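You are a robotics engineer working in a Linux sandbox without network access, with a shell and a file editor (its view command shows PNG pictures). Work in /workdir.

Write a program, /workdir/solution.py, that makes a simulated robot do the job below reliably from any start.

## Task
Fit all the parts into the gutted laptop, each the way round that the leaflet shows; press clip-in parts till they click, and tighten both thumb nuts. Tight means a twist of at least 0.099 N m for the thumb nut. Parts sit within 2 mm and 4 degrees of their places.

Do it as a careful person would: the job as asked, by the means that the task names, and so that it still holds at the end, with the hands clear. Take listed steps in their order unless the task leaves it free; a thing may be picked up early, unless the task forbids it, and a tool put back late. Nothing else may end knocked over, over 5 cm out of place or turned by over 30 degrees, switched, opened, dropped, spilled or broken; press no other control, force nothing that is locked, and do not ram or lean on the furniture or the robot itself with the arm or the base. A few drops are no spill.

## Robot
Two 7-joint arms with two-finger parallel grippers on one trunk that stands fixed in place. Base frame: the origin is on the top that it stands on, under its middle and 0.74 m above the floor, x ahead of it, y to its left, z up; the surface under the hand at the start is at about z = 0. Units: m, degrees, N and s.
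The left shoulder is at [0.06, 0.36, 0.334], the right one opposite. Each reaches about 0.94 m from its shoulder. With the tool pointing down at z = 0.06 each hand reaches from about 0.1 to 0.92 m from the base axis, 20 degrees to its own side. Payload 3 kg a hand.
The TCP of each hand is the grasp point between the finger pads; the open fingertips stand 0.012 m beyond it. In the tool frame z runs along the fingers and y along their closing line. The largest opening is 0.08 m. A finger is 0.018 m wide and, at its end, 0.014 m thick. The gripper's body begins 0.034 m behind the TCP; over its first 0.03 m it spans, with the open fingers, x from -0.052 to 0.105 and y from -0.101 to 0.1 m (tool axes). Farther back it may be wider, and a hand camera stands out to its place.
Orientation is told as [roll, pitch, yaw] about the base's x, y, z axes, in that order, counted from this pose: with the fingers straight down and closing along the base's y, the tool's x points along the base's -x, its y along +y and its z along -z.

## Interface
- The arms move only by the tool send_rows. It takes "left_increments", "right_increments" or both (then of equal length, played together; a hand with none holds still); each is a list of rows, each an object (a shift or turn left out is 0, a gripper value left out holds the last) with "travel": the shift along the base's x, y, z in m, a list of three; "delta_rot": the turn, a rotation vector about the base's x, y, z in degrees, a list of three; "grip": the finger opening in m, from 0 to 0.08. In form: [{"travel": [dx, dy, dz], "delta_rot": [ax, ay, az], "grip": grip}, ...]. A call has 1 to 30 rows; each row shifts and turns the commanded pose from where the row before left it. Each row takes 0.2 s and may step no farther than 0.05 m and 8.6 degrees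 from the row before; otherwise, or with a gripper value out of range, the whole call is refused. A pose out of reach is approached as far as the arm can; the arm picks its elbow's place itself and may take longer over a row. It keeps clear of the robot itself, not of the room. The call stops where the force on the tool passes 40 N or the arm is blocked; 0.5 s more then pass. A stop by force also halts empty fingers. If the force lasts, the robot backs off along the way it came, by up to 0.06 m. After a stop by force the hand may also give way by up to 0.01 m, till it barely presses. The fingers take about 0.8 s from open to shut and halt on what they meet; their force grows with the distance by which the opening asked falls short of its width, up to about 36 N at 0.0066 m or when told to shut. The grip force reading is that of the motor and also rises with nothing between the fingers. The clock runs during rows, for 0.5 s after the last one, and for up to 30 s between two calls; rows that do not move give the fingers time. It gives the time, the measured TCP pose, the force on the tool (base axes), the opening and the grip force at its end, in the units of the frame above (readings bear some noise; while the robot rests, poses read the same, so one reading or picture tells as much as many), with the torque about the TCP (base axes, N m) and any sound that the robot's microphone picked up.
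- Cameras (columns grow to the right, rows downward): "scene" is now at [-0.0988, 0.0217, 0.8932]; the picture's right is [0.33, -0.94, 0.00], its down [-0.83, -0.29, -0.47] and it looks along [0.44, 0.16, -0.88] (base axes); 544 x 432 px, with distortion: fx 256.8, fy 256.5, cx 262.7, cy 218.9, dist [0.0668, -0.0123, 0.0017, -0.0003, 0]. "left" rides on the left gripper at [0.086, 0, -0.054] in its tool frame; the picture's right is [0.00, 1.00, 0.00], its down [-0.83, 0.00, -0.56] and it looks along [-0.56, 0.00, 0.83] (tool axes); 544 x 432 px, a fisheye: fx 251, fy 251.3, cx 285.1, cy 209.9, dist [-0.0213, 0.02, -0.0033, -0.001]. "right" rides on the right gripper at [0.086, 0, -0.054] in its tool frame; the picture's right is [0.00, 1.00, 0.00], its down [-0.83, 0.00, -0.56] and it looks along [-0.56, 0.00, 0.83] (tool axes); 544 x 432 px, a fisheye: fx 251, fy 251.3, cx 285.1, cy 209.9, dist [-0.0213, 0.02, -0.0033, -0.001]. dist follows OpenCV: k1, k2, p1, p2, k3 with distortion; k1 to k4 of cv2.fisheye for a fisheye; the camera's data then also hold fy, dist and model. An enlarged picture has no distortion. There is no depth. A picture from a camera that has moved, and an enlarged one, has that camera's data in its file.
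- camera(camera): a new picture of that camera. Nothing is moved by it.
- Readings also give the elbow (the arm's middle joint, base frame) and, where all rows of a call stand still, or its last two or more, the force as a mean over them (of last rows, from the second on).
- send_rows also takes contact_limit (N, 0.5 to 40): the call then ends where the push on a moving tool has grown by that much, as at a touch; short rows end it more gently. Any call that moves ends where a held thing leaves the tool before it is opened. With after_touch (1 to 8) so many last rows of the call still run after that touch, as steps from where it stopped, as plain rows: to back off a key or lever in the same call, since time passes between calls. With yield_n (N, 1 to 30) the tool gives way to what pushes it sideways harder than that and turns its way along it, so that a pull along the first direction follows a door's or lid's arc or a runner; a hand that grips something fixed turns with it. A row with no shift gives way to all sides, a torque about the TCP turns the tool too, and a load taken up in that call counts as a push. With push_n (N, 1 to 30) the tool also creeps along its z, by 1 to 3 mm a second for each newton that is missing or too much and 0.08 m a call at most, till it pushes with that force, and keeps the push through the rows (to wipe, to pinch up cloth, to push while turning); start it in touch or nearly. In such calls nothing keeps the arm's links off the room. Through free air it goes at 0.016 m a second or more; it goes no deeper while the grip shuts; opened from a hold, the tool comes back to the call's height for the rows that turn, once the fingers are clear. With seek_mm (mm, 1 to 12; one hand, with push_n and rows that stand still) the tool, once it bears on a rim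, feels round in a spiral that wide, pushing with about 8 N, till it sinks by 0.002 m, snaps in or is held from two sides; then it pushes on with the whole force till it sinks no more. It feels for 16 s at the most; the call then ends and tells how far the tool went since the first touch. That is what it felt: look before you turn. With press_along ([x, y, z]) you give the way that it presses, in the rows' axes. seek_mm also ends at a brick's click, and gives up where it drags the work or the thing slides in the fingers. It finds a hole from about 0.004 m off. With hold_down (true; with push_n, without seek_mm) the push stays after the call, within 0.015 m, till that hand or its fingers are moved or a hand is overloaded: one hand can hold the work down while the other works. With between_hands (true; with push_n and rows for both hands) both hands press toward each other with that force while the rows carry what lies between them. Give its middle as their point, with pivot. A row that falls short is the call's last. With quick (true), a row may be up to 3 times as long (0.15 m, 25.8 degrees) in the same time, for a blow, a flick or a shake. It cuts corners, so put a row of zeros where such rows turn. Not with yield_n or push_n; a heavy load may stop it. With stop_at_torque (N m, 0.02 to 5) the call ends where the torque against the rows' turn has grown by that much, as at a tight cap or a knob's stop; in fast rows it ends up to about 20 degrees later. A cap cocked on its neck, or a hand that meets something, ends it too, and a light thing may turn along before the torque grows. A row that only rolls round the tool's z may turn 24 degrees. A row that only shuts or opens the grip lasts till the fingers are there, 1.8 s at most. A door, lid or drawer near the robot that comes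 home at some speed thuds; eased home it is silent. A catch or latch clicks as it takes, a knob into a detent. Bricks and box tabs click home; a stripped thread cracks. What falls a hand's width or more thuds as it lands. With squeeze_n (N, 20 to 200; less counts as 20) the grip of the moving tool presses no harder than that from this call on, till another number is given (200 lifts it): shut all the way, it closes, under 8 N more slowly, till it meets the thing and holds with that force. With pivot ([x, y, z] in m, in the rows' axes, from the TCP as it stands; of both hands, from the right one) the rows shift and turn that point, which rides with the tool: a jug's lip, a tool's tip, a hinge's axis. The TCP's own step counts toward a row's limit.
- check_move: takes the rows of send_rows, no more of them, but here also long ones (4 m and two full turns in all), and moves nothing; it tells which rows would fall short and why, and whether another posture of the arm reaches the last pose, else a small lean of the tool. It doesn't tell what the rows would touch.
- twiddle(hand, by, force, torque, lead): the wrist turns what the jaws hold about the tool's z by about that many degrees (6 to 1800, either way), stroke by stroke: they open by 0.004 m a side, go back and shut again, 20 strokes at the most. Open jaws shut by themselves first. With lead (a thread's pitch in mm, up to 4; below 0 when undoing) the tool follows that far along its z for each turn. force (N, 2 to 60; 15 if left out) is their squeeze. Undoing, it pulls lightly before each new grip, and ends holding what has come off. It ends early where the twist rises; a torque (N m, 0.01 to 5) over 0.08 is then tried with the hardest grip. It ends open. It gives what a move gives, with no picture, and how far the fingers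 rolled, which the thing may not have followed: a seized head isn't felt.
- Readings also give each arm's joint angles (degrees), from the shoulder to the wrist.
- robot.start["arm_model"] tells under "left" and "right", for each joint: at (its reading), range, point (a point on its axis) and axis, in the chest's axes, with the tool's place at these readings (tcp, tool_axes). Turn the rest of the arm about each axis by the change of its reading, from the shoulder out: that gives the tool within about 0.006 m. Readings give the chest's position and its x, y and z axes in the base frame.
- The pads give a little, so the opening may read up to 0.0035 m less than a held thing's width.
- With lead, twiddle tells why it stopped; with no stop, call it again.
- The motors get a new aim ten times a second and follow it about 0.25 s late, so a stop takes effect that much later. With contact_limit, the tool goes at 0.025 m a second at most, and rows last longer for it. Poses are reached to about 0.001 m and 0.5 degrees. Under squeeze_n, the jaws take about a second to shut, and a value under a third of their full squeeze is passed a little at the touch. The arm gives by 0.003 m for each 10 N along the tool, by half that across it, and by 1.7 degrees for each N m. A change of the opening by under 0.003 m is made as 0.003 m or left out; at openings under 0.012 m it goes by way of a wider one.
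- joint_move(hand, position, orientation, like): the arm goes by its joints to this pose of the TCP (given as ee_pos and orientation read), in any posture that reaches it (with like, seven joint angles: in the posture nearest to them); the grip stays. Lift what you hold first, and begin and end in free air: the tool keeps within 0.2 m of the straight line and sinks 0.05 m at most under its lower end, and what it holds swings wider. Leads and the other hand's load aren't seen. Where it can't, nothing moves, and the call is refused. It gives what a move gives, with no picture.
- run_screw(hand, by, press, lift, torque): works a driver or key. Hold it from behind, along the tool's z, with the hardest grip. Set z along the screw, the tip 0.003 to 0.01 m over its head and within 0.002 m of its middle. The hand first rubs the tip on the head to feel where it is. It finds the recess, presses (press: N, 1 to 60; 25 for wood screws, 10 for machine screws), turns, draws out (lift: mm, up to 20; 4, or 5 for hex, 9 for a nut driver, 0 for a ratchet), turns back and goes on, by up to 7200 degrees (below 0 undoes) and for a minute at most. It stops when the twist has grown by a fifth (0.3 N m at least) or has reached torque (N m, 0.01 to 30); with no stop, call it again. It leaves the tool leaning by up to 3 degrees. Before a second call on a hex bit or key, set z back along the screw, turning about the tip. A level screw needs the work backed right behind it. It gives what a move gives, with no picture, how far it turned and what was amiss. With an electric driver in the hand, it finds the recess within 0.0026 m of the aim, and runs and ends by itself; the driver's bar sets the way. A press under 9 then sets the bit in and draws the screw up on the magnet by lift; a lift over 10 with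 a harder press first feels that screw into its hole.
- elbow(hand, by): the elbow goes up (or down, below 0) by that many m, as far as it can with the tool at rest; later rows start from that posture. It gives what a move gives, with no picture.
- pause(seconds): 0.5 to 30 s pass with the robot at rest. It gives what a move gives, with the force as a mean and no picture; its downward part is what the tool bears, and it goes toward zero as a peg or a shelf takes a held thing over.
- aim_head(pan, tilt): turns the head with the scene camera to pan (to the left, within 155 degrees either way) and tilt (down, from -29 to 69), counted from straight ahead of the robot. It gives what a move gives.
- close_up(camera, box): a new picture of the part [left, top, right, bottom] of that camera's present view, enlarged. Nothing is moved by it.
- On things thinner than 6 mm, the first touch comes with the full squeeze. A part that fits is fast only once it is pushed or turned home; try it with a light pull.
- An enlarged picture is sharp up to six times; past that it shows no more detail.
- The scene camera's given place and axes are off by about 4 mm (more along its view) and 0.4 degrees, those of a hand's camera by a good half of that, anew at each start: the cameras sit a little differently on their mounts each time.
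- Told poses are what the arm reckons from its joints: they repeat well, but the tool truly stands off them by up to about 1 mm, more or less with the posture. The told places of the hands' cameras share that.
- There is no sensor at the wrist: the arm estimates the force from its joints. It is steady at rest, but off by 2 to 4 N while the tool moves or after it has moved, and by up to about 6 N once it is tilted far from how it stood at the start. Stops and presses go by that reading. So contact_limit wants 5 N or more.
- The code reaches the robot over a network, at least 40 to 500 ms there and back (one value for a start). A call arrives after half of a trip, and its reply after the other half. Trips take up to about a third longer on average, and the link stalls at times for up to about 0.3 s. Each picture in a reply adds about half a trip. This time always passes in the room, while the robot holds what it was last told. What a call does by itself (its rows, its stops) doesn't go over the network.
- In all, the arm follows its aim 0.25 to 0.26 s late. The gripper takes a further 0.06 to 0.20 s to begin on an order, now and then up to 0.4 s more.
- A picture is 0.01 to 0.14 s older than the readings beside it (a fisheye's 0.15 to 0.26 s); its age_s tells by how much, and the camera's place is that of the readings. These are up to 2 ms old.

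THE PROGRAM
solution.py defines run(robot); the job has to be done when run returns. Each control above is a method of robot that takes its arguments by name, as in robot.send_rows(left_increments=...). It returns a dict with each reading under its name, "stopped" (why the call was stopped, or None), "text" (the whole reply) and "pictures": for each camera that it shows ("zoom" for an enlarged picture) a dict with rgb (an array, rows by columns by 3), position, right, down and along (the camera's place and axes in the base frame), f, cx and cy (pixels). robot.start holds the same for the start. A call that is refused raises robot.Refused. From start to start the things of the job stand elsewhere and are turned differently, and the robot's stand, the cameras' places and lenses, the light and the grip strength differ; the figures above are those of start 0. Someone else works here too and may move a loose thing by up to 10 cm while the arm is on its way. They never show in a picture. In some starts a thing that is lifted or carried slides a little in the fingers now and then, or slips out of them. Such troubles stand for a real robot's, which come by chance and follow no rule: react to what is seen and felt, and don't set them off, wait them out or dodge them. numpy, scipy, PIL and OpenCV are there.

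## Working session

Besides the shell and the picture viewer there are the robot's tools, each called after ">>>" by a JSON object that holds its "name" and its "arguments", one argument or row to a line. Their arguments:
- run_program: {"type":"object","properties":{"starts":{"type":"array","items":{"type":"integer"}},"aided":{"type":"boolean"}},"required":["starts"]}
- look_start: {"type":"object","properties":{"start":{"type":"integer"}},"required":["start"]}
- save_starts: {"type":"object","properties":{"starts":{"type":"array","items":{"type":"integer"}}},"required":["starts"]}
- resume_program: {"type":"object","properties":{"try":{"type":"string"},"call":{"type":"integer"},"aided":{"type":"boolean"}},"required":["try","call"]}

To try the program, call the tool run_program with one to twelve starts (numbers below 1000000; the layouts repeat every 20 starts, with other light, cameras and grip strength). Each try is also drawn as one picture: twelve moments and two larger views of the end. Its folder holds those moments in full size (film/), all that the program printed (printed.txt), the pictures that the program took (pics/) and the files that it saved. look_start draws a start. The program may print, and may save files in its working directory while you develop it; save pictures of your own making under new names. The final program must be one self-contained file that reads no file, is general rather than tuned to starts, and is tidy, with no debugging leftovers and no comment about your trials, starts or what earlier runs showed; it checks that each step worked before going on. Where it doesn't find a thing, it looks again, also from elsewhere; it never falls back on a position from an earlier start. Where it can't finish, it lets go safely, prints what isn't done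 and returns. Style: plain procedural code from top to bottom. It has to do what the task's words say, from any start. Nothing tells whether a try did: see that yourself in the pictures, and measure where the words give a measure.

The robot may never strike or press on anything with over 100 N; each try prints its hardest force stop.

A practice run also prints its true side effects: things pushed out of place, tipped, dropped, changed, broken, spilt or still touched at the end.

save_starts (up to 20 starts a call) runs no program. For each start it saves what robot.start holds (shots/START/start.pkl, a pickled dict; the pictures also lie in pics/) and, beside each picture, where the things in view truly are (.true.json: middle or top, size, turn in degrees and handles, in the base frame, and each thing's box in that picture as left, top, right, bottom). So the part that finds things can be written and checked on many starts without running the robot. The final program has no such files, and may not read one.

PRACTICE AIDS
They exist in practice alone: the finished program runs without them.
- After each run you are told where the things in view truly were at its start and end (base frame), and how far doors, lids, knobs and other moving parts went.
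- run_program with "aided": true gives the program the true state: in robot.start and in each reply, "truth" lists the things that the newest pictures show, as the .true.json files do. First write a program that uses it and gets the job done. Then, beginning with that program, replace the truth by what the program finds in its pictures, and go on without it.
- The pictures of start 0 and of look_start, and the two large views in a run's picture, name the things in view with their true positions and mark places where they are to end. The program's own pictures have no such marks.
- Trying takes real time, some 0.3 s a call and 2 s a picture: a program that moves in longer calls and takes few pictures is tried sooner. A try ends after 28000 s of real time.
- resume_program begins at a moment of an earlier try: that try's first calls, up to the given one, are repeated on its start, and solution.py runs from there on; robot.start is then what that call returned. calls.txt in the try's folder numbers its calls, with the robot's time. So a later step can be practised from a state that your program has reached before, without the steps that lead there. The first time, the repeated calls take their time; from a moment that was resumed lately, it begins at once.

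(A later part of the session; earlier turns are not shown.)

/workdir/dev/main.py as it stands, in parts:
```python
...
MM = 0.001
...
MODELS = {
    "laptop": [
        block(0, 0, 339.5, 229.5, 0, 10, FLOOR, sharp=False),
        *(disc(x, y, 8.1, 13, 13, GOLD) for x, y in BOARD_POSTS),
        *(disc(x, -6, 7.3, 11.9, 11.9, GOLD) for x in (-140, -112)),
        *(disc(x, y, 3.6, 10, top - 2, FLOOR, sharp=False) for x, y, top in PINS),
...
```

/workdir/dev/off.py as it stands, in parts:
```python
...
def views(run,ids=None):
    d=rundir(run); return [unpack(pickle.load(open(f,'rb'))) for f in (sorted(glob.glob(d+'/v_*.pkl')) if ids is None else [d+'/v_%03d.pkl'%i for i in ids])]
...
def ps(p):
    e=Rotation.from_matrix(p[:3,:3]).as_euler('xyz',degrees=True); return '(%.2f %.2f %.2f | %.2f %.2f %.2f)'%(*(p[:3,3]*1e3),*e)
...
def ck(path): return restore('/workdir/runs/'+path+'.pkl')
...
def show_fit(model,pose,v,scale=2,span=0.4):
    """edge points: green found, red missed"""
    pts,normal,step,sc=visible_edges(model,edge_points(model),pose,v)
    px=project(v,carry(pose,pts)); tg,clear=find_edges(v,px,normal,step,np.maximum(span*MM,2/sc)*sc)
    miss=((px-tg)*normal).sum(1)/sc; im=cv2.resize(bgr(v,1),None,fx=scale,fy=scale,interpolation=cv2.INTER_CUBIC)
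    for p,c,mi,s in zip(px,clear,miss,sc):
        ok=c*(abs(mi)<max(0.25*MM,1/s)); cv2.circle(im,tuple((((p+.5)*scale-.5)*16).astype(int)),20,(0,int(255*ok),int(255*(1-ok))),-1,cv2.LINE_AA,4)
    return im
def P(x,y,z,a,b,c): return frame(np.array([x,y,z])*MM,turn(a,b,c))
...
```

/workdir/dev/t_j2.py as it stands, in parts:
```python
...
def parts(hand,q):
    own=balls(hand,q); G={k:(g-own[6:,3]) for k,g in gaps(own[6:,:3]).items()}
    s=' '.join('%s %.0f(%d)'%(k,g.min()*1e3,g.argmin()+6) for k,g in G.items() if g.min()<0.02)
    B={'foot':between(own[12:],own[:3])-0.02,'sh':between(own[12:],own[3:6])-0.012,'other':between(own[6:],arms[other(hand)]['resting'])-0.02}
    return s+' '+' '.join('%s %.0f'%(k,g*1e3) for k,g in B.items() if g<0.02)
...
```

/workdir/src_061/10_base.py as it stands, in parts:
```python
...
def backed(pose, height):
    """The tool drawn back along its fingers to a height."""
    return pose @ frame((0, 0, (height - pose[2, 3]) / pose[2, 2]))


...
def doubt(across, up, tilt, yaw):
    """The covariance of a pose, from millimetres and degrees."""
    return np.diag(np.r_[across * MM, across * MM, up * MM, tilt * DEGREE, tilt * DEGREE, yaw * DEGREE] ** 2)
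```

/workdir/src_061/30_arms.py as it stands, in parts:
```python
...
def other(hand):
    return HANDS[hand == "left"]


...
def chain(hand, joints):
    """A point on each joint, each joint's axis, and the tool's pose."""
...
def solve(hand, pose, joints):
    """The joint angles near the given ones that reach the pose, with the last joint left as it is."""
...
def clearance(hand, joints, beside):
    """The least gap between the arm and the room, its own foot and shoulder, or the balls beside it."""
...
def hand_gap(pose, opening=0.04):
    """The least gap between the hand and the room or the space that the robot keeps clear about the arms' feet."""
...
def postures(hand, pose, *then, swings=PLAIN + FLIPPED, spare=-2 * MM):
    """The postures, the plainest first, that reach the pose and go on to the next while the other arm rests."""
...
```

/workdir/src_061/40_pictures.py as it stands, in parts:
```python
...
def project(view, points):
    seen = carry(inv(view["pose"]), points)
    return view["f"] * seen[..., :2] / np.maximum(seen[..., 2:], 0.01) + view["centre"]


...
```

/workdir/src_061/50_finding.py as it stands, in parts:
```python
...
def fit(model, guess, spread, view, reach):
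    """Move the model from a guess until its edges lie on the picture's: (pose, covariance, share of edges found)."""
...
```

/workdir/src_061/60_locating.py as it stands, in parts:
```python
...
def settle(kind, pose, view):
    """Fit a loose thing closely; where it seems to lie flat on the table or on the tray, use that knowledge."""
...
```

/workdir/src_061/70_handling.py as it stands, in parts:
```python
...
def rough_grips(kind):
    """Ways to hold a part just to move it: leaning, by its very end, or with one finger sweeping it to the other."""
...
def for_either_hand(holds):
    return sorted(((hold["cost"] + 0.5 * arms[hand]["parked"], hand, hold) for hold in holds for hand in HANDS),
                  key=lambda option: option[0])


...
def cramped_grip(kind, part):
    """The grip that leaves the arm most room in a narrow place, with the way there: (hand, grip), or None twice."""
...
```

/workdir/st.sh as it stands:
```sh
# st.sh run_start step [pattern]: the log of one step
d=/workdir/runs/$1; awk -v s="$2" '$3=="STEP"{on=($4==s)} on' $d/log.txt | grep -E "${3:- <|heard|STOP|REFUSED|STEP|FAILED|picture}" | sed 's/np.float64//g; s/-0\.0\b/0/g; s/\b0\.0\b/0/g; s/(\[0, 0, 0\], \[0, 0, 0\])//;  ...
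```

View /workdir/runs/061_start10/film.png

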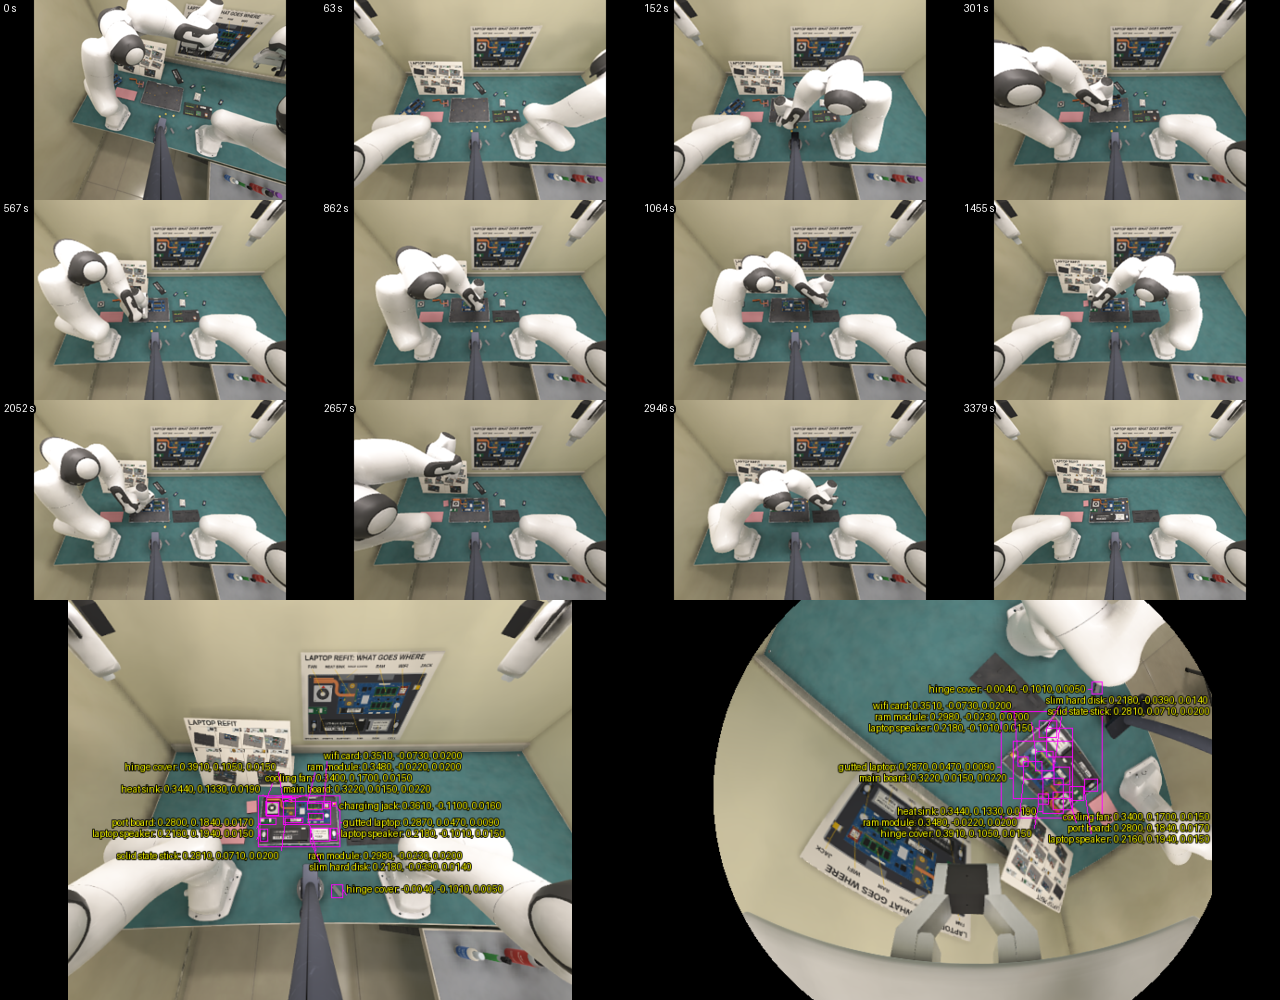

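```bash
cd /workdir; cat dev/t_k4.py; cat dev/t_j2.py | head -30; cat dev/off.py | head -60; grep -n "hinge" src/20_models.py; awk '$1>=1222 && $1<=1236' runs/061_start10/log.txt | cut -c1-170 | head -30
```

```text
from t_j2 import *
k=int(sys.argv[1]); seen=layout(k); PP=parts_of(k,seen); kind=sys.argv[2]; part=PP[kind][0]
_w=m.winding_route
def w(h,q):
    t=time.time(); r=_w(h,q); print('   try',h,np.round(q).astype(int),'%.0f'%(clearance(h,q,arms[other(h)]['resting'])*1e3),r and len(r),'%.0fs'%(time.time()-t),flush=True); return r
m.winding_route=w
t=time.time(); h,hold=cramped_grip(kind,part); print(k,h,'%.0fs'%(time.time()-t))
if h:
    print(ps(hold['tool']),hold['cost'],hold['opening'],hand_gap(part@hold['tool']))
    for j in hold['way']: print('       ',np.round(j).astype(int),np.round(chain(h,j)[2][:3,3]*1e3),parts(h,j))
from study import *
from scipy.optimize import minimize
def gaps(points):
    x, y, z = points.T
    return {'pole':np.hypot(x + 0.2 * z - 0.005, y) - 0.035,'pfoot':outside(np.hypot(x, y) - 0.058, z - 0.042),'bar':outside(np.abs(x + 0.026) - 0.098, np.abs(y) - 0.029, np.abs(z - 0.096) - 0.013),'bench':outside(x - room["front"] + 0.14, z - 0.25)}
def parts(hand,q):
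    own=balls(hand,q); G={k:(g-own[6:,3]) for k,g in gaps(own[6:,:3]).items()}
    s=' '.join('%s %.0f(%d)'%(k,g.min()*1e3,g.argmin()+6) for k,g in G.items() if g.min()<0.02)
    B={'foot':between(own[12:],own[:3])-0.02,'sh':between(own[12:],own[3:6])-0.012,'other':between(own[6:],arms[other(hand)]['resting'])-0.02}
    return s+' '+' '.join('%s %.0f'%(k,g*1e3) for k,g in B.items() if g<0.02)
if __name__=='__main__':
  k=int(sys.argv[1]); seen=layout(k); part=parts_of(k,seen)['charging jack'][0]
  rows=[]
  for yaw in range(0,360,10):
    for lean in (-37,-33,-24,-15,0,15,28,38,46):
        for roll in (-12,0,12):
            tool=flat(*part[:2,3],0.003,0)@tips_at(4*MM*np.sign(lean),0,0,0,0)
            tool=flat(*part[:2,3],0.003,yaw)@frame(axes=turn(x=roll))@tips_at(2*MM*np.sign(lean),0,0,0,lean)
            g=hand_gap(tool,0.03); low=(carry(tool,HAND_BALLS[:,:3])[:,2]-HAND_BALLS[:,3])[:9].min()
            if g<-0.006 or low<-0.003: continue
            for h in HANDS:
                for q in postures(h,tool,spare=-0.012):
                    rows.append((min(g,clearance(h,q,arms[other(h)]['resting'])),yaw,lean,roll,h,q,g))
  rows.sort(key=lambda r:-r[0])
  for h in HANDS:
    for roll0 in (True,False):
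      for r in [r for r in rows if r[4]==h and (r[3]==0)==roll0][:6]: print('%.0f'%(r[0]*1e3),*r[1:5],np.round(r[5]).astype(int),'hand %.0f'%(r[6]*1e3),parts(r[4],r[5]))
import sys,glob,pickle,json,time; sys.path[:0]=['/workdir/dev','/workdir']
import main as m
from main import *
from mont import mont
np.set_printoptions(suppress=True,linewidth=200)
def unpack(d):
    d=dict(d); d['rgb']=cv2.imdecode(d.pop('jpg'),1)[...,::-1].astype(np.float32)/0.85; d['hidden']=cv2.imdecode(d.pop('hid'),0); return d
def rundir(run): return sorted(glob.glob(f'/workdir/runs/{run}'))[-1]
def views(run,ids=None):
    d=rundir(run); return [unpack(pickle.load(open(f,'rb'))) for f in (sorted(glob.glob(d+'/v_*.pkl')) if ids is None else [d+'/v_%03d.pkl'%i for i in ids])]
def bgr(v,mask=False):
    im=np.clip(v['rgb'][...,::-1],0,255).astype(np.uint8).copy()
    if mask: im[v['hidden']>0,2]=np.minimum(im[v['hidden']>0,2].astype(int)+50,255)
    return im
def ps(p):
    e=Rotation.from_matrix(p[:3,:3]).as_euler('xyz',degrees=True); return '(%.2f %.2f %.2f | %.2f %.2f %.2f)'%(*(p[:3,3]*1e3),*e)
NAMES={'gutted laptop':'laptop','laptop speaker':'speaker','slim hard disk':'hard disk','flat battery pack':'battery'}
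def truth(k):
    out=[]
    for f in glob.glob(f'/workdir/shots/{k}/pics/*.true.json'):
        for t in json.load(open(f))['things']:
            n=NAMES.get(t['name'],t['name']); p=flat(*t['centre'][:2],t['foot_top_z'][0],t['yaw'])
            if n=='heat sink': p=p@flat(.0505,-.008,0)
            if not any(a==n and apart(b,p)<0.003 for a,b in out): out.append((n,p))
    return out
def setup(run,ids=None):
    r,a,n=pickle.load(open(rundir(run)+'/state.pkl','rb')); room.clear(); room.update(r); arms.update(a); now.update(n)
    room['views']=V=views(run,ids)
    for v in V: v['maps']={}
    return V
def overlay(model,pose,v,col=(255,0,255),im=None):
    pts=visible_edges(model,edge_points(model),pose,v)[0]; im=bgr(v,1) if im is None else im
    for p in project(v,carry(pose,pts)): cv2.circle(im,tuple((p*16).astype(int)),8,col,-1,cv2.LINE_AA,4)
    return im
CARDS=('processor','solid state stick','wifi card','ram module','coin cell')
COUNT={'ram module':2,'speaker':2,'hinge cover':2,'thumb nut':2}
from state import restore, BARE
def ck(path): return restore('/workdir/runs/'+path+'.pkl')
def seat_of(n): return flat(*np.array(STEPS[n][1:])*MM)
def show_fit(model,pose,v,scale=2,span=0.4):
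    """edge points: green found, red missed"""
    pts,normal,step,sc=visible_edges(model,edge_points(model),pose,v)
    px=project(v,carry(pose,pts)); tg,clear=find_edges(v,px,normal,step,np.maximum(span*MM,2/sc)*sc)
    miss=((px-tg)*normal).sum(1)/sc; im=cv2.resize(bgr(v,1),None,fx=scale,fy=scale,interpolation=cv2.INTER_CUBIC)
    for p,c,mi,s in zip(px,clear,miss,sc):
        ok=c*(abs(mi)<max(0.25*MM,1/s)); cv2.circle(im,tuple((((p+.5)*scale-.5)*16).astype(int)),20,(0,int(255*ok),int(255*(1-ok))),-1,cv2.LINE_AA,4)
    return im
def P(x,y,z,a,b,c): return frame(np.array([x,y,z])*MM,turn(a,b,c))
PAL=[(0,0,255),(0,128,255),(0,200,200),(0,200,0),(200,200,0),(255,0,0),(255,0,255),(128,0,128),(0,0,0),(90,90,90),(0,80,140),(140,80,0),(80,140,0),(150,150,255),(255,150,150)]
def scatter(x,y,c=None,xl=None,yl=None,size=(480,400)):
    im=np.full((size[1],size[0],3),255,np.uint8); xl=xl or (min(x),max(x)); yl=yl or (min(y),max(y))
    X=lambda v:int(35+(v-xl[0])/(xl[1]-xl[0])*(size[0]-45)); Y=lambda v:int(size[1]-20-(v-yl[0])/(yl[1]-yl[0])*(size[1]-30))
    for v in np.linspace(*xl,7): cv2.line(im,(X(v),0),(X(v),size[1]-20),(220,)*3); cv2.putText(im,'%.3g'%v,(X(v)-12,size[1]-5),0,.4,(0,0,0))
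    for v in np.linspace(*yl,7): cv2.line(im,(35,Y(v)),(size[0],Y(v)),(220,)*3); cv2.putText(im,'%.3g'%v,(0,Y(v)+4),0,.4,(0,0,0))
    for i,(a,b) in enumerate(zip(x,y)): cv2.circle(im,(X(a),Y(b)),2,PAL[int(c[i])%15] if c is not None else (0,0,0),-1)
    return im
110:    "hinge cover": [smooth(block(0, 0, 43.8, 15.65, 0, 10.2, GREY, 0.6))],
124:ALIKE_AFTER = {"coin cell": 30, "thumb nut": 30, "hinge cover": 180, "speaker": 180}
130:CLIP_IN = CARDS + ("hinge cover", "charging jack", "hard disk", "battery")
131:HEMMED_IN = ("hinge cover", "hard disk", "battery")     # these leave the fingers little room to open
139:         ("hinge cover", -57, 105, 10), ("hinge cover", 57, 105, 10), ("charging jack", 158, 72, 10),
154:         "hinge cover": [(0, 6.5, "x", 43.8, 5.7, 3)],
170:           "hinge cover": [(0, 0, 43.8, 15.65, 1.5)],
181:        "heat sink": (0, 0, 15.5, 8, 2), "thumb nut": (0, 0, 9, 3, 3), "hinge cover": (0, 0, 10.2, 14, 3),
1222  1188 send l  ([0.0, 0.0, 0.0], [0, 0, 0]) t 2348.6 (67.1 -130.6 80.1) [0.9, 40.2, -34.4] F [0.1, 0.0, 0.7] gap 0.0784 gf 0.1  
1223  1188 picture 205 left [ 0.014 -0.092  0.004] 0.038542867825258925
1223  1189    fit settle v 205 (14.21 -92.51 -0.44 | 1.40 0.30 -140.01) d (0.41 -0.56 0.73 | -3.81 -1.80 0.00) ±(0.23 0.09 0.46 | 0.68 1.62 0.39) share 0.82
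1223  1189    fit settle v 205 (14.13 -92.44 -0.30 | 0.06 0.00 -140.01) d (-0.03 0.16 0.20 | 0.06 0.00 0.01) ±(0.06 0.06 0.24 | 0.15 0.15 0.16) share 0.82
1224  1189 joint_move REFUSED it found no way there; nothing moved
1224  1189 joint_move REFUSED it found no way there; nothing moved
1224  1189 join l  1.0 t 2350.9 (68.0 -130.5 77.5) [0.7, 41.4, -34.6] F [-0.4, -0.8, 1.6] gap 0.0784 gf 0.1  
1225  1189 joint_move REFUSED it found no way there; nothing moved
1225  1189 join l  1.0 t 2352.3 (68.2 -130.5 76.6) [0.5, 42.2, -34.8] F [-0.8, 0.6, -0.6] gap 0.0784 gf 0.1  
1226  1190 joint_move REFUSED it found no way there; nothing moved
1226  1190 joint_move REFUSED it found no way there; nothing moved
1226  1190 join l  3.0 t 2354.4 (56.6 -121.2 66.4) [1.7, 46.1, -36.1] F [-2.3, -0.3, 1.7] gap 0.0784 gf 0.0  
1227  1190 joint_move REFUSED it found no way there; nothing moved
1227  1190 join l  1.0 t 2356.0 (57.9 -123.0 66.3) [1.1, 46.6, -36.5] F [-0.9, -0.3, 1.2] gap 0.0784 gf 0.1  
1228  1191 joint_move REFUSED it found no way there; nothing moved
1228  1191 joint_move REFUSED it found no way there; nothing moved
1228  1191 join l  3.0 t 2358.2 (204.4 -100.1 139.3) [4.9, 40.3, -36.9] F [-1.6, 0.5, 0.3] gap 0.0784 gf 0.0  
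1229  1191 join l  1.0 t 2359.6 (316.7 -47.4 211.6) [9.1, 37.2, -35.8] F [0.2, -1.6, 0.2] gap 0.0784 gf 0.1  
1230  1192 join l  2.0 t 2361.6 (439.0 96.0 356.5) [16.0, 34.7, -31.5] F [0.1, -1.3, 1.5] gap 0.0784 gf 0.0  
1231  1192 join l  1.0 t 2364.4 (295.4 359.9 645.9) [0.0, 0.1, -45.0] F [-0.4, 0.1, 1.4] gap 0.0784 gf 0.0  
1232  1193 join l  0.0 t 2366.2 (421.9 219.7 502.4) [4.8, 17.5, -37.7] F [0.1, -0.5, -0.4] gap 0.0784 gf 0.2  
1233  1193 join l  7.0 t 2368.1 (432.0 67.6 357.9) [6.0, 26.6, -36.3] F [-0.9, -0.2, 1.7] gap 0.0784 gf 0.0  
1234  1194 join l  0.0 t 2369.9 (305.5 -70.2 214.5) [2.1, 33.8, -37.5] F [-1.5, -0.7, 0.5] gap 0.0784 gf 0.0  
1235  1194 join l  1.0 t 2371.3 (200.6 -114.7 142.0) [0.1, 38.7, -37.3] F [-0.4, -1.1, 0.5] gap 0.0784 gf 0.0  
1236  1194 joint_move REFUSED it found no way there; nothing moved
1236  1194 join l  2.0 t 2372.9 (137.3 -126.7 103.1) [-0.1, 42.0, -36.5] F [-1.8, -0.9, -0.1] gap 0.0784 gf 0.0  
```

```bash
cd /workdir/dev; cat study.py | head -50; cat > t_m1.py <<'E'
from t_j2 import *
ck('061_start10/ck_done12')
part=P(14.13,-92.44,-0.3,0,0,-140); kind='hinge cover'
rows=[]
t=time.time()
for cost,hand,hold in for_either_hand(rough_grips(kind)):
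    tool=part@hold['tool']; gap=hand_gap(tool,hold['opening'])
    if gap>-0.001:
        for q in postures(hand,backed(tool,CRUISE),tool,spare=-0.001):
            q2=solve(hand,tool,q)
            rows.append((min(gap,clearance(hand,q,arms[other(hand)]['resting']),clearance(hand,q2,arms[other(hand)]['resting'])),cost,hand,ps(hold['tool']),round(hold['width']*1e3),q,q2,gap))
print(len(rows),time.time()-t)
rows.sort(key=lambda r:-r[0])
for r in rows[:14]: print('%.0f'%(r[0]*1e3),round(r[1],1),*r[2:5],np.round(r[5]).astype(int),'hand %.0f'%(r[7]*1e3),parts(r[2],r[5]),'|',parts(r[2],r[6]))
print()
rows.sort(key=lambda r:r[1])
for r in rows[:10]: print('%.0f'%(r[0]*1e3),round(r[1],1),*r[2:5],np.round(r[5]).astype(int),'hand %.0f'%(r[7]*1e3),parts(r[2],r[5]),'|',parts(r[2],r[6]))
t=time.time(); h,hold=cramped_grip(kind,part); print(h,'%.0fs'%(time.time()-t))
if h:
    print(ps(hold['tool']),hold['cost'],hold['opening'],hand_gap(part@hold['tool']))
    for j in hold['way']: print('       ',np.round(j).astype(int),np.round(chain(h,j)[2][:3,3]*1e3),parts(h,j))
E
python t_m1.py
```

```text
from off import *
def layout(k):
    r,a,n=pickle.load(open(rundir(f'01[678]_start{k}')+'/state.pkl','rb')); room.clear(); room.update(r); now.update(n)
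    for h in HANDS: arms[h]=dict(a[h],load=None,parked=False,level=0,true=True,gain=np.ones(3,np.float32)); arms[h]['resting']=balls(h,m.REST); now[h+'_joint angles']=m.REST
    leaf,seen=pickle.load(open(f'/workdir/dev/seen{k}.pkl','rb')); room['leaflet']=leaf; step['failed']=[]
    laptop['pose']=levelled(seen['laptop'][0][1],0)
    MODELS['laptop']=list(BARE); add_to_laptop([])
    return seen
def parts_of(k,seen):
    out={}; T=truth(k)
    for kind in GRIPS:
        ps_=[p for n,p in T if n==kind]
        for sc,p in seen[kind]:
            if len(ps_)<COUNT.get(kind,1) and sc>0.3 and all(apart(p,q)>0.02 for q in ps_): ps_.append(levelled(p,TRAY if kind in CARDS else 0))
        out[kind]=ps_
    return out
if __name__=='__main__':
  if len(sys.argv)>1: m.REST=np.array(eval(sys.argv[1]),float)
  for k in range(20):
    seen=layout(k); L=laptop['pose']; s=''
    if k==0: print(ps(chain('left',m.REST)[2]), np.round(balls('left',m.REST)[5:,:3].min(0),2),np.round(balls('left',m.REST)[5:,:3].max(0),2))
    for n,(kind,*_) in enumerate(STEPS):
        S=seatings(kind,seat_of(n),laptop["pose"]); out=''
        for h in HANDS:
            c=min([c for c,hh,g in S if hh==h]+[np.inf])
            out+=h[0].upper() if c<2 else h[0] if np.isfinite(c) else '-'
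        s+=' '+out
    print('%2d'%k,'(%.2f %.2f %3.0f)'%(L[0,3],L[1,3],heading(L)),'walls %.2f %.2f %.2f'%(room['right'],room['left'],room['back']),s)
76 2.427645444869995
15 8.8 left (-4.13 15.41 17.05 | 180.00 -38.00 -75.00) 46 [ 28  48  53 120 -12  58  55] hand 15  other 17 | bar 16(18) 
15 8.8 left (-4.13 15.41 17.05 | 180.00 -38.00 -75.00) 46 [ 13  72  70 118 -42  69  75] hand 15  other 17 | bar 16(18) 
10 3.8 right (-1.82 -6.78 16.10 | 180.00 15.00 75.00) 46 [  22   13   56  162 -143    2  104] hand 11  sh 11 | pole 13(21) pfoot 10(21) bar 11(14) 
10 7.0 right (-10.82 1.44 16.10 | 180.00 15.00 75.00) 46 [  19   13   56  163 -144    1  102] hand 12  sh 10 | pole 18(21) pfoot 12(21) bar 16(21) 
10 8.3 left (-3.78 14.10 17.05 | 180.00 33.00 105.00) 46 [  30   43   52  125  -12   52 -124] hand 10  other 10 | pfoot 20(23) bar 10(14) 
10 8.3 left (-3.78 14.10 17.05 | 180.00 33.00 105.00) 46 [  59   29   24  124   16   53 -144] hand 10  other 10 | pfoot 20(23) bar 10(14) 
10 8.3 left (-3.78 14.10 17.05 | 180.00 33.00 105.00) 46 [  15   66   68  122  -42   63 -104] hand 10  other 10 | pfoot 20(23) bar 10(14) 
10 6.5 left (-2.68 9.99 17.05 | 180.00 -38.00 -75.00) 46 [ 28  48  54 121 -13  57  55] hand 10  other 19 | pfoot 16(24) bar 11(18) 
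10 6.5 left (-2.68 9.99 17.05 | 180.00 -38.00 -75.00) 46 [ 55  32  27 121  15  58  35] hand 10  other 10 | pfoot 16(24) bar 11(18) 
10 6.5 left (-2.68 9.99 17.05 | 180.00 -38.00 -75.00) 46 [ 13  72  70 119 -42  69  75] hand 10  other 19 | pfoot 16(24) bar 11(18) 
7 5.0 right (-5.59 0.04 16.10 | 180.00 15.00 75.00) 46 [  19   13   57  163 -144    2  103] hand 12  sh 7 | pole 18(21) pfoot 12(21) bar 16(14) 
7 7.3 left (-3.23 12.07 16.80 | 180.00 -46.00 -75.00) 46 [ 13  81  72 111 -41  78  74] hand 11  other 7 | pfoot 18(24) 
7 7.3 left (-3.23 12.07 16.80 | 180.00 -46.00 -75.00) 46 [ 27  55  55 114 -12  67  54] hand 11  other 7 | pfoot 18(24) 
7 8.8 left (-4.13 15.41 17.05 | 180.00 -38.00 -75.00) 46 [ 56  32  25 120  16  58  35] hand 15  other 7 | bar 16(18) 

1 2.2 right (0.00 1.51 16.10 | 180.00 15.00 90.00) 44 [  22   15   52  161 -146   -2   88] hand 1 bar 17(14) sh 16 | pole 19(21) pfoot 13(21) bar 1(14) 
5 3.0 right (-0.36 -1.36 16.10 | 180.00 15.00 75.00) 46 [  19   13   58  163 -144    2  104] hand 12  sh 5 | pole 18(21) pfoot 13(21) bar 17(14) 
1 3.5 right (6.05 -1.41 16.10 | 180.00 15.00 90.00) 44 [  22   15   53  162 -146   -1   89] hand 1 bar 17(14) sh 14 | pole 19(21) pfoot 13(21) bar 1(14) 
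10 3.8 right (-1.82 -6.78 16.10 | 180.00 15.00 75.00) 46 [  22   13   56  162 -143    2  104] hand 11  sh 11 | pole 13(21) pfoot 10(21) bar 11(14) 
3 4.5 right (0.00 4.42 16.10 | 180.00 15.00 90.00) 44 [  20   15   53  162 -146   -2   88] hand 3 bar 20(14) sh 14 | pfoot 14(21) bar 3(14) 
1 4.5 right (0.00 4.42 16.10 | 180.00 15.00 90.00) 44 [  27   14   52  159 -160   -3  108] hand 3 bar 20(14) sh 18 | pole 1(12) pfoot 14(21) bar 3(14) 
7 5.0 right (-5.59 0.04 16.10 | 180.00 15.00 75.00) 46 [  19   13   57  163 -144    2  103] hand 12  sh 7 | pole 18(21) pfoot 12(21) bar 16(14) 
3 5.0 right (4.86 -2.76 16.10 | 180.00 15.00 75.00) 46 [  19   12   59  164 -144    3  105] hand 13  sh 3 | pole 15(12) pfoot 13(21) bar 18(14) 
0 5.3 left (-0.87 3.25 17.05 | 180.00 33.00 105.00) 46 [  58   29   26  126   15   51 -143] hand 0  other 8 | pfoot 10(23) bar 0(14) 
0 5.3 left (-0.87 3.25 17.05 | 180.00 33.00 105.00) 46 [  29   43   53  126  -13   51 -123] hand 0  other 8 | pfoot 10(23) bar 0(14) 
right 43s
(-0.36 -1.36 16.10 | 180.00 15.00 75.00) 3.0 0.05835806924731564 0.012496075603696775
        [  -8    2   49  168 -111   12   74] [ 228. -150.   66.]  sh 16
        [   7   31   60  166 -130   19   75] [ 16. -98.  42.]  sh 16
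```

```bash
cd /workdir; grep -E "fit settle v (203|206|209)" runs/061_start10/log.txt | cut -c1-200; cd dev; cat > t_m2.py <<'E'
from off import *
ck('061_start10/ck_done12')
ims=[]
for i in (203,206,209):
    v=views('061_start10',[i])[0]; v['maps']={}
    pose=P(15,-93,0,0,0,-140); px=project(v,pose[:3,3]).astype(int)
    f=settle('hinge cover',pose,v)
    im=show_fit(MODELS['hinge cover'],fit(MODELS['hinge cover'],pose,doubt(1.5,.35,.15,2),v,1.2*MM)[0],v,4)
    ims.append(im[px[1]*4-200:px[1]*4+200,px[0]*4-200:px[0]*4+200]); print(ps(v['pose']),v['rgb'].shape,ps(f[0]),f[2])
cv2.imwrite('/workdir/o.png',np.hstack(ims))
E
python t_m2.py; cat ../src/50_finding.py
```

```text
1209  1176    fit settle v 203 (14.94 -92.70 -1.11 | 5.21 2.10 -139.85) d (-0.05 -0.09 -0.11 | -0.51 0.29 0.03) ±(0.46 0.51 1.31 | 2.84 2.59 0.34) share 0.96
1209  1176    fit settle v 203 (14.07 -92.26 -0.52 | 0.03 0.00 -140.14) d (-0.08 0.11 -0.02 | 0.03 0.00 -0.10) ±(0.14 0.10 0.34 | 0.15 0.15 0.39) share 0.68
1253  1203    fit settle v 206 (15.79 -93.84 -1.98 | 11.31 0.89 -139.78) d (-0.02 -1.17 -0.69 | -6.12 0.07 0.05) ±(0.43 0.11 1.32 | 0.85 2.79 0.32) share 0.97
1253  1203    fit settle v 206 (14.21 -92.25 -0.54 | 0.00 0.00 -139.74) d (-0.04 0.06 -0.04 | 0.00 0.00 0.21) ±(0.13 0.12 0.34 | 0.15 0.15 0.41) share 0.65
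1271  1220    fit settle v 209 (15.37 -93.35 -2.92 | 7.66 0.63 -139.84) d (-0.06 0.96 -0.64 | 5.05 0.21 0.03) ±(0.43 0.10 1.31 | 0.81 2.77 0.31) share 0.97
1271  1220    fit settle v 209 (14.10 -92.14 -0.59 | 0.00 -0.00 -139.75) d (-0.02 0.03 -0.09 | 0.00 -0.00 0.17) ±(0.13 0.12 0.34 | 0.15 0.15 0.41) share 0.65
(-30.46 -87.29 254.01 | 145.77 -0.17 84.19) (544, 544, 3) (14.84 -92.82 -1.06 | 5.31 1.00 -139.99) 0.9624336990400976
(-20.20 -66.71 254.21 | 145.80 0.10 54.42) (544, 544, 3) (14.20 -92.22 -0.53 | -0.00 0.00 -139.64) 0.6833339987169716
(-19.60 -68.01 253.91 | 145.74 0.05 54.76) (544, 544, 3) (15.26 -93.34 -2.47 | 7.79 0.19 -139.92) 0.9666854452968824
# ---------------------------------------------------------------- finding a thing in a picture

def radius(model):
    return max(norm(shape["rim"], axis=1).max() for shape in model)


def paint(model, to_pixels, size):
    """The model's colour and height in each pixel, drawn slice by slice from the bottom up."""
    colour, height, slices = np.full((*size, 3), TABLE, np.uint8), np.full(size, -1.0, np.float32), []
    for k, shape in enumerate(model):
        levels = np.linspace(shape["low"], shape["high"], int(np.ceil((shape["high"] - shape["low"]) / (0.4 * MM))) + 1)
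        rims = to_pixels(np.concatenate(np.broadcast_arrays(shape["rim"], levels[:, None, None]), axis=2)[..., :3])
        rims = np.clip(rims * 16, -2 ** 20, 2 ** 20).astype(np.int32)
        if rims.max((0, 1)).min() > 0 and (rims.min((0, 1)) < (16 * size[1], 16 * size[0])).all():
            side = [shape["shade"] * c for c in shape["colour"]]
            slices += [(z, k, rim, shape["colour"] if z == levels[-1] else side) for z, rim in zip(levels, rims)]
    for z, _, rim, tone in sorted(slices, key=lambda s: s[:2]):
        cv2.fillPoly(colour, [rim], tone, cv2.LINE_8, 4)
        cv2.fillPoly(height, [rim], float(z), cv2.LINE_8, 4)
    return colour, height


def tint_and_light(rgb):
    """The tint as a complex number, which white glare leaves as it is, and the brightness."""
    red, green, blue = np.moveaxis(rgb, -1, 0)
    return red - 0.94 * green + 1j * (blue - 1.01 * green), rgb.mean(-1)


def likeness(view, colour):
    """How much each pixel looks like the colour, in shade or under glare, from 0 to 1."""
    if colour not in view["maps"]:
        tint, light = tint_and_light(view["rgb"][::2, ::2] * arms[view["hand"]]["gain"])
        own_tint, own_light = tint_and_light(np.float32(colour))
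        if abs(own_tint) > 20:
            like = np.exp(-0.5 * (np.angle(tint / own_tint) / 0.26) ** 2) * np.clip(2.4 * np.abs(tint / own_tint) - 0.5, 0, 1)
        else:
            lighter = np.log((light + 30) / (own_light + 30))
            lighter = np.clip(lighter, -0.1 if colour == DARK else -9, 0 if colour in (STEEL, WHITE) else 9)
            like = np.exp(-0.5 * ((np.abs(tint) / (8 + 0.06 * light)) ** 4 + (lighter / 0.28) ** 2))
        view["maps"][colour] = np.float32(like)
    return view["maps"][colour]


def stencils(model, pixel):
    """For each colour of the model, and for the ground about it, where it lies when seen from above."""
    half = int(radius(model) / pixel) + 5
    fine = 3 * (2 * half + 1)
    colour, height = paint(model, lambda p: 3 * p[..., :2] / pixel + (fine - 1) / 2, (fine, fine))
    masks = {tone: (colour == tone).all(2) & (height >= 0) for tone in {s["colour"] for s in model} - {HOLE}}
    away = cv2.distanceTransform(np.uint8(height < 0), cv2.DIST_L2, 3)
    masks["ground"] = (away > 3) & (away < 12)
    masks = {tone: cv2.resize(np.float32(mask), None, fx=1 / 3, fy=1 / 3, interpolation=cv2.INTER_AREA) ** 2
             for tone, mask in masks.items()}
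    return {tone: mask for tone, mask in masks.items() if mask.sum() > 1}, np.median(height[height >= 0])


def search(kind, view, near, reach, turns=180, fineness=14):
    """The poses within reach of one, at its level, where the picture's colours suit the thing: (score, pose)."""
    model = MODELS[kind]
    pixel = np.clip(radius(model) / fineness, 0.5 * MM, 60 * MM / fineness)
    masks, top = stencils(model, pixel)
    half = len(next(iter(masks.values()))) // 2
    steps = np.arange(-int(reach / pixel) - half - 1, int(reach / pixel) + half + 2) * pixel
    x, y = np.meshgrid(steps + near[0, 3], steps + near[1, 3])
    grid = np.dstack([x, y, 0 * x + near[2, 3] + top])
    pixels = project(view, grid)
    open_view = sample(1 - view["hidden"], pixels, cv2.INTER_NEAREST)
    blur, maps = 0.25 * pixel * view["f"] / norm(view["pose"][:3, 3] - near[:3, 3]), {}
    for tone in masks:
        image = likeness(view, tone) if tone != "ground" else np.maximum.reduce(
            [likeness(view, TABLE), likeness(view, PINK), likeness(view, DARK) * (near[2, 3] > 8 * MM),
             0.25 - 0.25 * likeness(view, model[0]["colour"])])
        maps[tone] = np.where(open_view, sample(cv2.GaussianBlur(image, (0, 0), blur), pixels / 2), np.float32(0.2))
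    maps["ground"] = np.maximum(maps["ground"], np.float32(0.6 * in_laptop(grid) * (kind != "laptop")))
    turns = min(turns, ALIKE_AFTER.get(kind, 360) / 2) * (ALIKE_AFTER.get(kind, 360) > 90)
    yaws = heading(near) + np.linspace(-turns, turns, 2 * int(turns * DEGREE * radius(model) / pixel / 2.2) + 1)
    weights = {tone: 2 if tone == "ground" else min(1, mask.sum() / 20) for tone, mask in masks.items()}
    scores = []
    for yaw in yaws:
        spin, total = cv2.getRotationMatrix2D((half, half), -yaw, 1), 0
        for tone, mask in masks.items():
            share = cv2.matchTemplate(maps[tone], cv2.warpAffine(mask, spin, mask.shape) / mask.sum(), cv2.TM_CCORR)
            total = total + weights[tone] * np.log(np.maximum(share, 0) + 0.02)
        scores.append(np.exp(total / sum(weights.values())))
    best, which = np.max(scores, axis=0), np.argmax(scores, axis=0)
    rows, cols = np.nonzero((best >= cv2.dilate(best, np.ones((half, half), np.uint8))) & (best > 0.25))
    found = [(best[r, c], flat(x[0, c + half], y[r + half, 0], near[2, 3], yaws[which[r, c]])) for r, c in zip(rows, cols)]
    return sorted(found, key=lambda f: -f[0])


CHANNELS = np.float32([(0.27, 0.27, 0.27), (1, -0.94, 0), (0, -1.01, 1)]).T     # brightness counts less than tint


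def edge_points(model):
    """Points on the upper and lower rims, the way each rim runs there, and whether it is a lower one."""
    found, spacing = [], np.clip(radius(model) / 60, 0.6 * MM, 1.2 * MM)
    for shape in model:
        if shape["sharp"]:
            side = np.roll(shape["rim"], -1, 0) - shape["rim"]
            length = norm(side, axis=1)
            ends = np.cumsum(length)
            count = max(12, int(ends[-1] / spacing))
            along = (np.arange(count) + 0.5) * ends[-1] / count
            k = np.searchsorted(ends, along)
            way = side[k] / length[k, None]
            xy = shape["rim"][k] + side[k] - way * (ends[k] - along)[:, None]
            for lower, z in enumerate([shape["high"]] + [shape["low"]] * int(shape["high"] - shape["low"] > 0.7 * MM)):
                found.append(np.c_[xy, np.full(count, z), way, np.zeros(count), np.full(count, lower)])
    return np.vstack(found)


def visible_edges(model, edges, pose, view):
    """The edge points that the view should show, the picture's normal at each, and the step in colour across it."""
    colour, height = paint(model, lambda p: project(view, carry(pose, p)), view["hidden"].shape)
    if "backdrop" in view:
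        colour[height < 0] = view["backdrop"][height < 0]
    points, way, lower = edges[:, :3], edges[:, 3:6], edges[:, 6] > 0
    pixels = project(view, carry(pose, points))
    run = project(view, carry(pose, points + 0.1 * MM * way)) - pixels
    normal = run[:, ::-1] * (1, -1) / (norm(run, axis=1)[:, None] + 1e-9)
    eye = carry(inv(pose), view["pose"][:3, 3]) - points
    sides = pixels[:, None] + normal[:, None] * np.array([[-2.0], [2.0]])
    step = np.diff(sample(colour, sides, cv2.INTER_NEAREST) @ CHANNELS, axis=1)[:, 0]
    seen = (pixels > 5).all(1) & (pixels < np.array(height.shape[::-1]) - 6).all(1) & (norm(step, axis=1) > 3)
    seen &= ~lower | (way[:, 1] * eye[:, 0] - way[:, 0] * eye[:, 1] > 0.05 * eye[:, 2])
    seen &= carry(inv(view["pose"]) @ pose, points)[:, 2] > 0.03
    seen &= sample(height, sides, cv2.INTER_NEAREST).min(1) < points[:, 2] + 0.25 * MM
    seen &= sample(view["hidden"], pixels, cv2.INTER_NEAREST)[:, 0] == 0
    return points[seen], normal[seen], step[seen], view["f"] / norm(eye[seen], axis=1)


def find_edges(view, pixels, normal, step, reach):
    """Where along its normal each edge lies in the picture, and how clear it is."""
    reach = np.maximum(reach, 2.0)[:, None]
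    span = int(reach.max()) + 3
    offsets = np.arange(-span, span + 1.0)
    line = pixels[:, None] + normal[:, None] * offsets[:, None]
    colours = sum(sample(view["rgb"], line + k * normal[:, None, ::-1] * (1, -1)) for k in (-2, 0, 2)) / 3
    slope = np.gradient(colours * arms[view["hand"]]["gain"] @ CHANNELS, axis=1)
    size = norm(slope, axis=2)
    agree = np.einsum("nsc,nc->ns", slope, step / norm(step, axis=1)[:, None]) / (size + 1e-6)
    peak = (size >= np.roll(size, 1, 1)) & (size > np.roll(size, -1, 1)) & (np.abs(offsets) <= reach)
    score = peak * size / (size + 4) * (1.5 + agree) * np.exp(-0.7 * (offsets / reach) ** 2)
    each, best = np.arange(len(pixels)), np.clip(score.argmax(1), 1, 2 * span - 1)
    a, b, c = (size[each, best + k] for k in (-1, 0, 1))
    shift = offsets[best] + np.clip(0.5 * (a - c) / np.minimum(a - 2 * b + c, -1e-6), -0.5, 0.5)
    clear = (score[each, best] > 0) * b ** 2 / (b ** 2 + 5) * np.where(agree[each, best] > 0, 1, 0.3)
    return pixels + normal * shift[:, None], clear


def fit(model, guess, spread, view, reach):
    """Move the model from a guess until its edges lie on the picture's: (pose, covariance, share of edges found)."""
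    edges, pose, firmness = edge_points(model), guess, inv(spread)
    for turn_number in range(9):
        if turn_number % 3 == 0:
            points, normal, step, scale = visible_edges(model, edges, pose, view)
            if len(points) < 15:
                return guess, spread, 0.0
        span = np.maximum(max(0.4 * MM, reach * 0.68 ** turn_number), 2 / scale)
        target, clear = find_edges(view, project(view, carry(pose, points)), normal, step, span * scale)
        trust = clear * min(1, 25 / len(points)) / ((0.1 * MM) ** 2 + (0.4 / scale) ** 2)
        for _ in range(3):
            in_camera = inv(view["pose"]) @ pose
            seen = carry(in_camera, points)
            miss = ((project(view, carry(pose, points)) - target) * normal).sum(1) / scale
            pull = np.c_[normal, -(normal * seen[:, :2]).sum(1) / seen[:, 2]] @ in_camera[:3, :3]
            slope = np.c_[pull, np.cross(points, pull)] * (view["f"] / seen[:, 2] / scale)[:, None]
            weight = trust / (1 + (miss / (0.45 * span)) ** 2) ** 2
            total = slope.T @ (slope * weight[:, None]) + firmness
            pose = pose @ nudge(-np.linalg.solve(total, slope.T @ (weight * miss) + firmness @ difference(inv(guess) @ pose)))
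    contrast = np.minimum(norm(step, axis=1), 60)
    return pose, inv(total), np.average(clear * (np.abs(miss) < np.maximum(0.25 * MM, 1 / scale)), weights=contrast)
```

```bash
cd /workdir; grep -nE "STOP|SAY" runs/061_start6/log.txt | grep -v twid | cut -c1-330 | head -24
```

```text
157: 145   270 join l  25.0 t 254.6 (413.7 329.9 70.4) [-0.1, 0.4, -64.3] F [-1.6, -0.1, 0.1] gap 0.0 gf 26.4 STOP stopped (left hand): the held thing left the tool; the commanded pose is now the measured one stopped (left hand): the held thing left the tool; the commanded pose is now the measured one
160: 145   270 SAY Trouble: the left arm was stopped: stopped (left hand): the held thing left the tool; the commanded pose is now the measured one.
198: 172   288 join r  3.0 t 295.5 (370.6 194.5 71.1) [-0.2, -0.8, 92.2] F [1.2, -0.4, 0.3] gap 0.0 gf 28.7 STOP stopped (right hand): the held thing left the tool; the commanded pose is now the measured one stopped (right hand): the held thing left the tool; the commanded pose is now the measured one
201: 172   288 SAY Trouble: the right arm was stopped: stopped (right hand): the held thing left the tool; the commanded pose is now the measured one.
416: 320   381 send l  ([0.0, 0.0, -2.5], [-0.0, 0.0, 0.0]) t 494.4 (381.5 231.8 33.1) [-0.1, 0.0, -89.1] F [-1.7, -2.2, -0.4] gap 0.0001 gf 0.1 STOP stopped in row 4 (left hand): the force on the tool passed its limit at 40 N (the readings are from after the stop); the commanded pose is now the measured one heard: snap / stops 
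1308: 904   724 send l  ([32.6, 28.9, 41.9], [-0.0, -0.0, -0.0]) t 1289.2 (99.9 -179.3 70.3) [-0.4, 46.0, 41.0] F [-2.1, -0.9, -0.9] gap 0.0 gf 27.5 STOP stopped in row 6 (left hand): the held thing left the tool; the commanded pose is now the measured one stops so far: 1, the hardest at 40 N
1311: 904   724 SAY Trouble: the left hand was stopped: stopped in row 6 (left hand): the held thing left the tool; the commanded pose is now the measured one.
1329: 915   732 send r  ([-0.1, -0.5, -27.8], [-0.1, -0.1, 0.0]) t 1310.4 (82.7 -193.2 70.0) [-0.1, 0.0, -92.7] F [0.5, 0.3, -0.7] gap 0.0479 gf 0.2 STOP stopped in row 1 (right hand): the arm was blocked (arm near the robot's body); the commanded pose is now the measured one stops so far: 2, the hardest at 40 N
1332: 915   732 SAY Trouble: the right hand was stopped: stopped in row 1 (right hand): the arm was blocked (arm near the robot's body); the commanded pose is now the measured one.
1517:1038   941 SAY Trouble: the thumb nut is not where it was.
1538:1048   949 SAY Trouble: the thumb nut is not where it was.
```

```bash
cd /workdir; W=190 sh st.sh 061_start4 15 ' <|heard|STOP|STEP|FAILED|picture|SAY' | grep -v fit_part | head -70
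```

```text
1218 STEP 15 hard disk
1221 picture 214 right [ 0.481 -0.087 -0.001] 0.16
1221 <locate ('hard disk', '(481.12 -86.14 -1.31 | -0.02 0.00 -109.11)')
1221 <best_plan (0.1, 'right', -109, '(0.00 -0.00 15.70 | 180.00 0.00 -0.00)', True, 66)
1221 <best_plan None
1224 picture 215 right [ 0.484 -0.077 0.006] 0.06646609914662514
1230 picture 216 right [ 0.484 -0.077 0.006] 0.06646609914662514
1230 <pick TROUBLE the hard disk is not where it was
1230 SAY Trouble: the hard disk is not where it was.
1233 picture 217 right [ 0.481 -0.086 -0.002] 0.16
1233 <locate ('hard disk', '(450.58 -133.02 -1.42 | -0.01 0.01 -107.39)')
1233 <best_plan (2.3, 'right', -107, '(0.00 -0.00 15.70 | 180.00 0.00 -0.00)', True, 66)
1233 <best_plan None
1236 picture 218 right [ 0.454 -0.124 0.006] 0.06646609914662514
1240 picture 219 right [ 0.453 -0.124 0.006] 0.06646609914662514
1246 <pick TROUBLE the fingers met something on their way to the hard disk
1246 SAY Trouble: the fingers met something on their way to the hard disk.
1249 picture 220 right [ 0.451 -0.133 -0.002] 0.16
1249 <locate ('hard disk', '(450.65 -133.17 -1.31 | -0.02 0.00 -107.45)')
1249 <best_plan (3.8, 'left', -107, '(-0.00 0.00 15.70 | 180.00 0.00 180.00)', True, 66)
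1249 <best_plan None
1257 picture 221 left [ 0.454 -0.124 0.006] 0.06646609914662514
1262 picture 222 left [ 0.454 -0.123 0.007] 0.06646609914662514
1268 <pick TROUBLE the fingers met something on their way to the hard disk
1268 SAY Trouble: the fingers met something on their way to the hard disk.
1276 picture 223 right [ 0.451 -0.133 -0.002] 0.16
1276 <locate ('hard disk', '(450.48 -132.93 -1.32 | -0.02 0.00 -107.46)')
1276 <best_plan (7.8, 'right', -107, '(0.00 -0.00 15.70 | 180.00 0.00 -0.00)', True, 66)
1276 <best_plan None
1279 picture 224 right [ 0.453 -0.124 0.006] 0.06646609914662514
1283 picture 225 right [ 0.453 -0.124 0.006] 0.06646609914662514
1289 <pick TROUBLE the fingers met something on their way to the hard disk
1289 SAY Trouble: the fingers met something on their way to the hard disk.
1292 picture 226 right [ 0.451 -0.133 -0.002] 0.16
1292 <locate ('hard disk', '(450.70 -133.14 -1.25 | -0.02 0.01 -107.38)')
1292 <best_plan (9.2, 'left', -107, '(-0.00 0.00 15.70 | 180.00 0.00 180.00)', True, 66)
1292 <best_plan None
1300 picture 227 left [ 0.454 -0.124 0.006] 0.06646609914662514
1304 picture 228 left [ 0.455 -0.122 0.007] 0.06646609914662514
1310 <pick TROUBLE the fingers met something on their way to the hard disk
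1310 SAY Trouble: the fingers met something on their way to the hard disk.
1318 picture 229 right [ 0.451 -0.133 -0.002] 0.16
1318 <locate ('hard disk', '(450.78 -132.93 -1.27 | -0.02 0.01 -107.45)')
1318 <best_plan (11.1, 'left', -107, '(-1.41 0.00 17.60 | 180.00 15.00 -0.00)', True, 66)
1318 <best_plan (4.5, 'right', -107, '(-15.54 0.00 16.94 | 180.00 -28.00 -0.00)', False, 66)
1321 picture 230 right [ 0.38 -0.376 0. ] 0.3
1321 <clear_place (388.00 -368.00 -1.10 | 0.00 0.00 90.00)
1327 picture 231 right [ 0.454 -0.124 0.006] 0.06646609914662514
1331 picture 232 right [ 0.454 -0.124 0.006] 0.06646609914662514
1344 <pick (0.30 -0.13 -1.05 | 0.05 0.24 -0.05)
1359 <lay_down 
1367 picture 233 right [ 0.388 -0.368 -0. ] 0.16
1367 <locate ('hard disk', '(387.80 -369.90 -1.29 | 0.01 0.00 90.08)')
1367 <best_plan (1.5, 'right', 90, '(0.00 -0.00 15.70 | 180.00 0.00 -0.00)', True, 66)
1367 <best_plan None
1370 picture 234 right [ 0.388 -0.38 0.006] 0.06646609914662514
1376 picture 235 right [ 0.388 -0.38 0.006] 0.06646609914662514
1388 picture 236 right [ 0.387 -0.379 0.061] 0.06646609914662514
1388 <pick (0.28 0.02 0.08 | 0.12 0.16 -0.08)
1390 picture 237 right [0.235 0.095 0.062] 0.06646609914662514
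1391 picture 238 right [0.233 0.059 0.01 ] 0.12
1395 picture 239 right [0.237 0.095 0.039] 0.06646609914662514
1396 picture 240 right [0.234 0.059 0.009] 0.12
1401 picture 241 right [0.235 0.095 0.027] 0.06646609914662514
1402 picture 242 right [0.234 0.059 0.009] 0.12
1415 <set_in 0.3
1421 picture 243 right [0.235 0.077 0.009] 0.12
1422 picture 244 right [0.235 0.095 0.017] 0.06646609914662514
1422 <inspect (-0.02 0.14 0.29 | -0.54 1.39 -0.13)
1422 <best_plan (0.1, 'right', -94, '(0.00 0.00 21.60 | 180.00 0.00 60.00)', None, 0)
```

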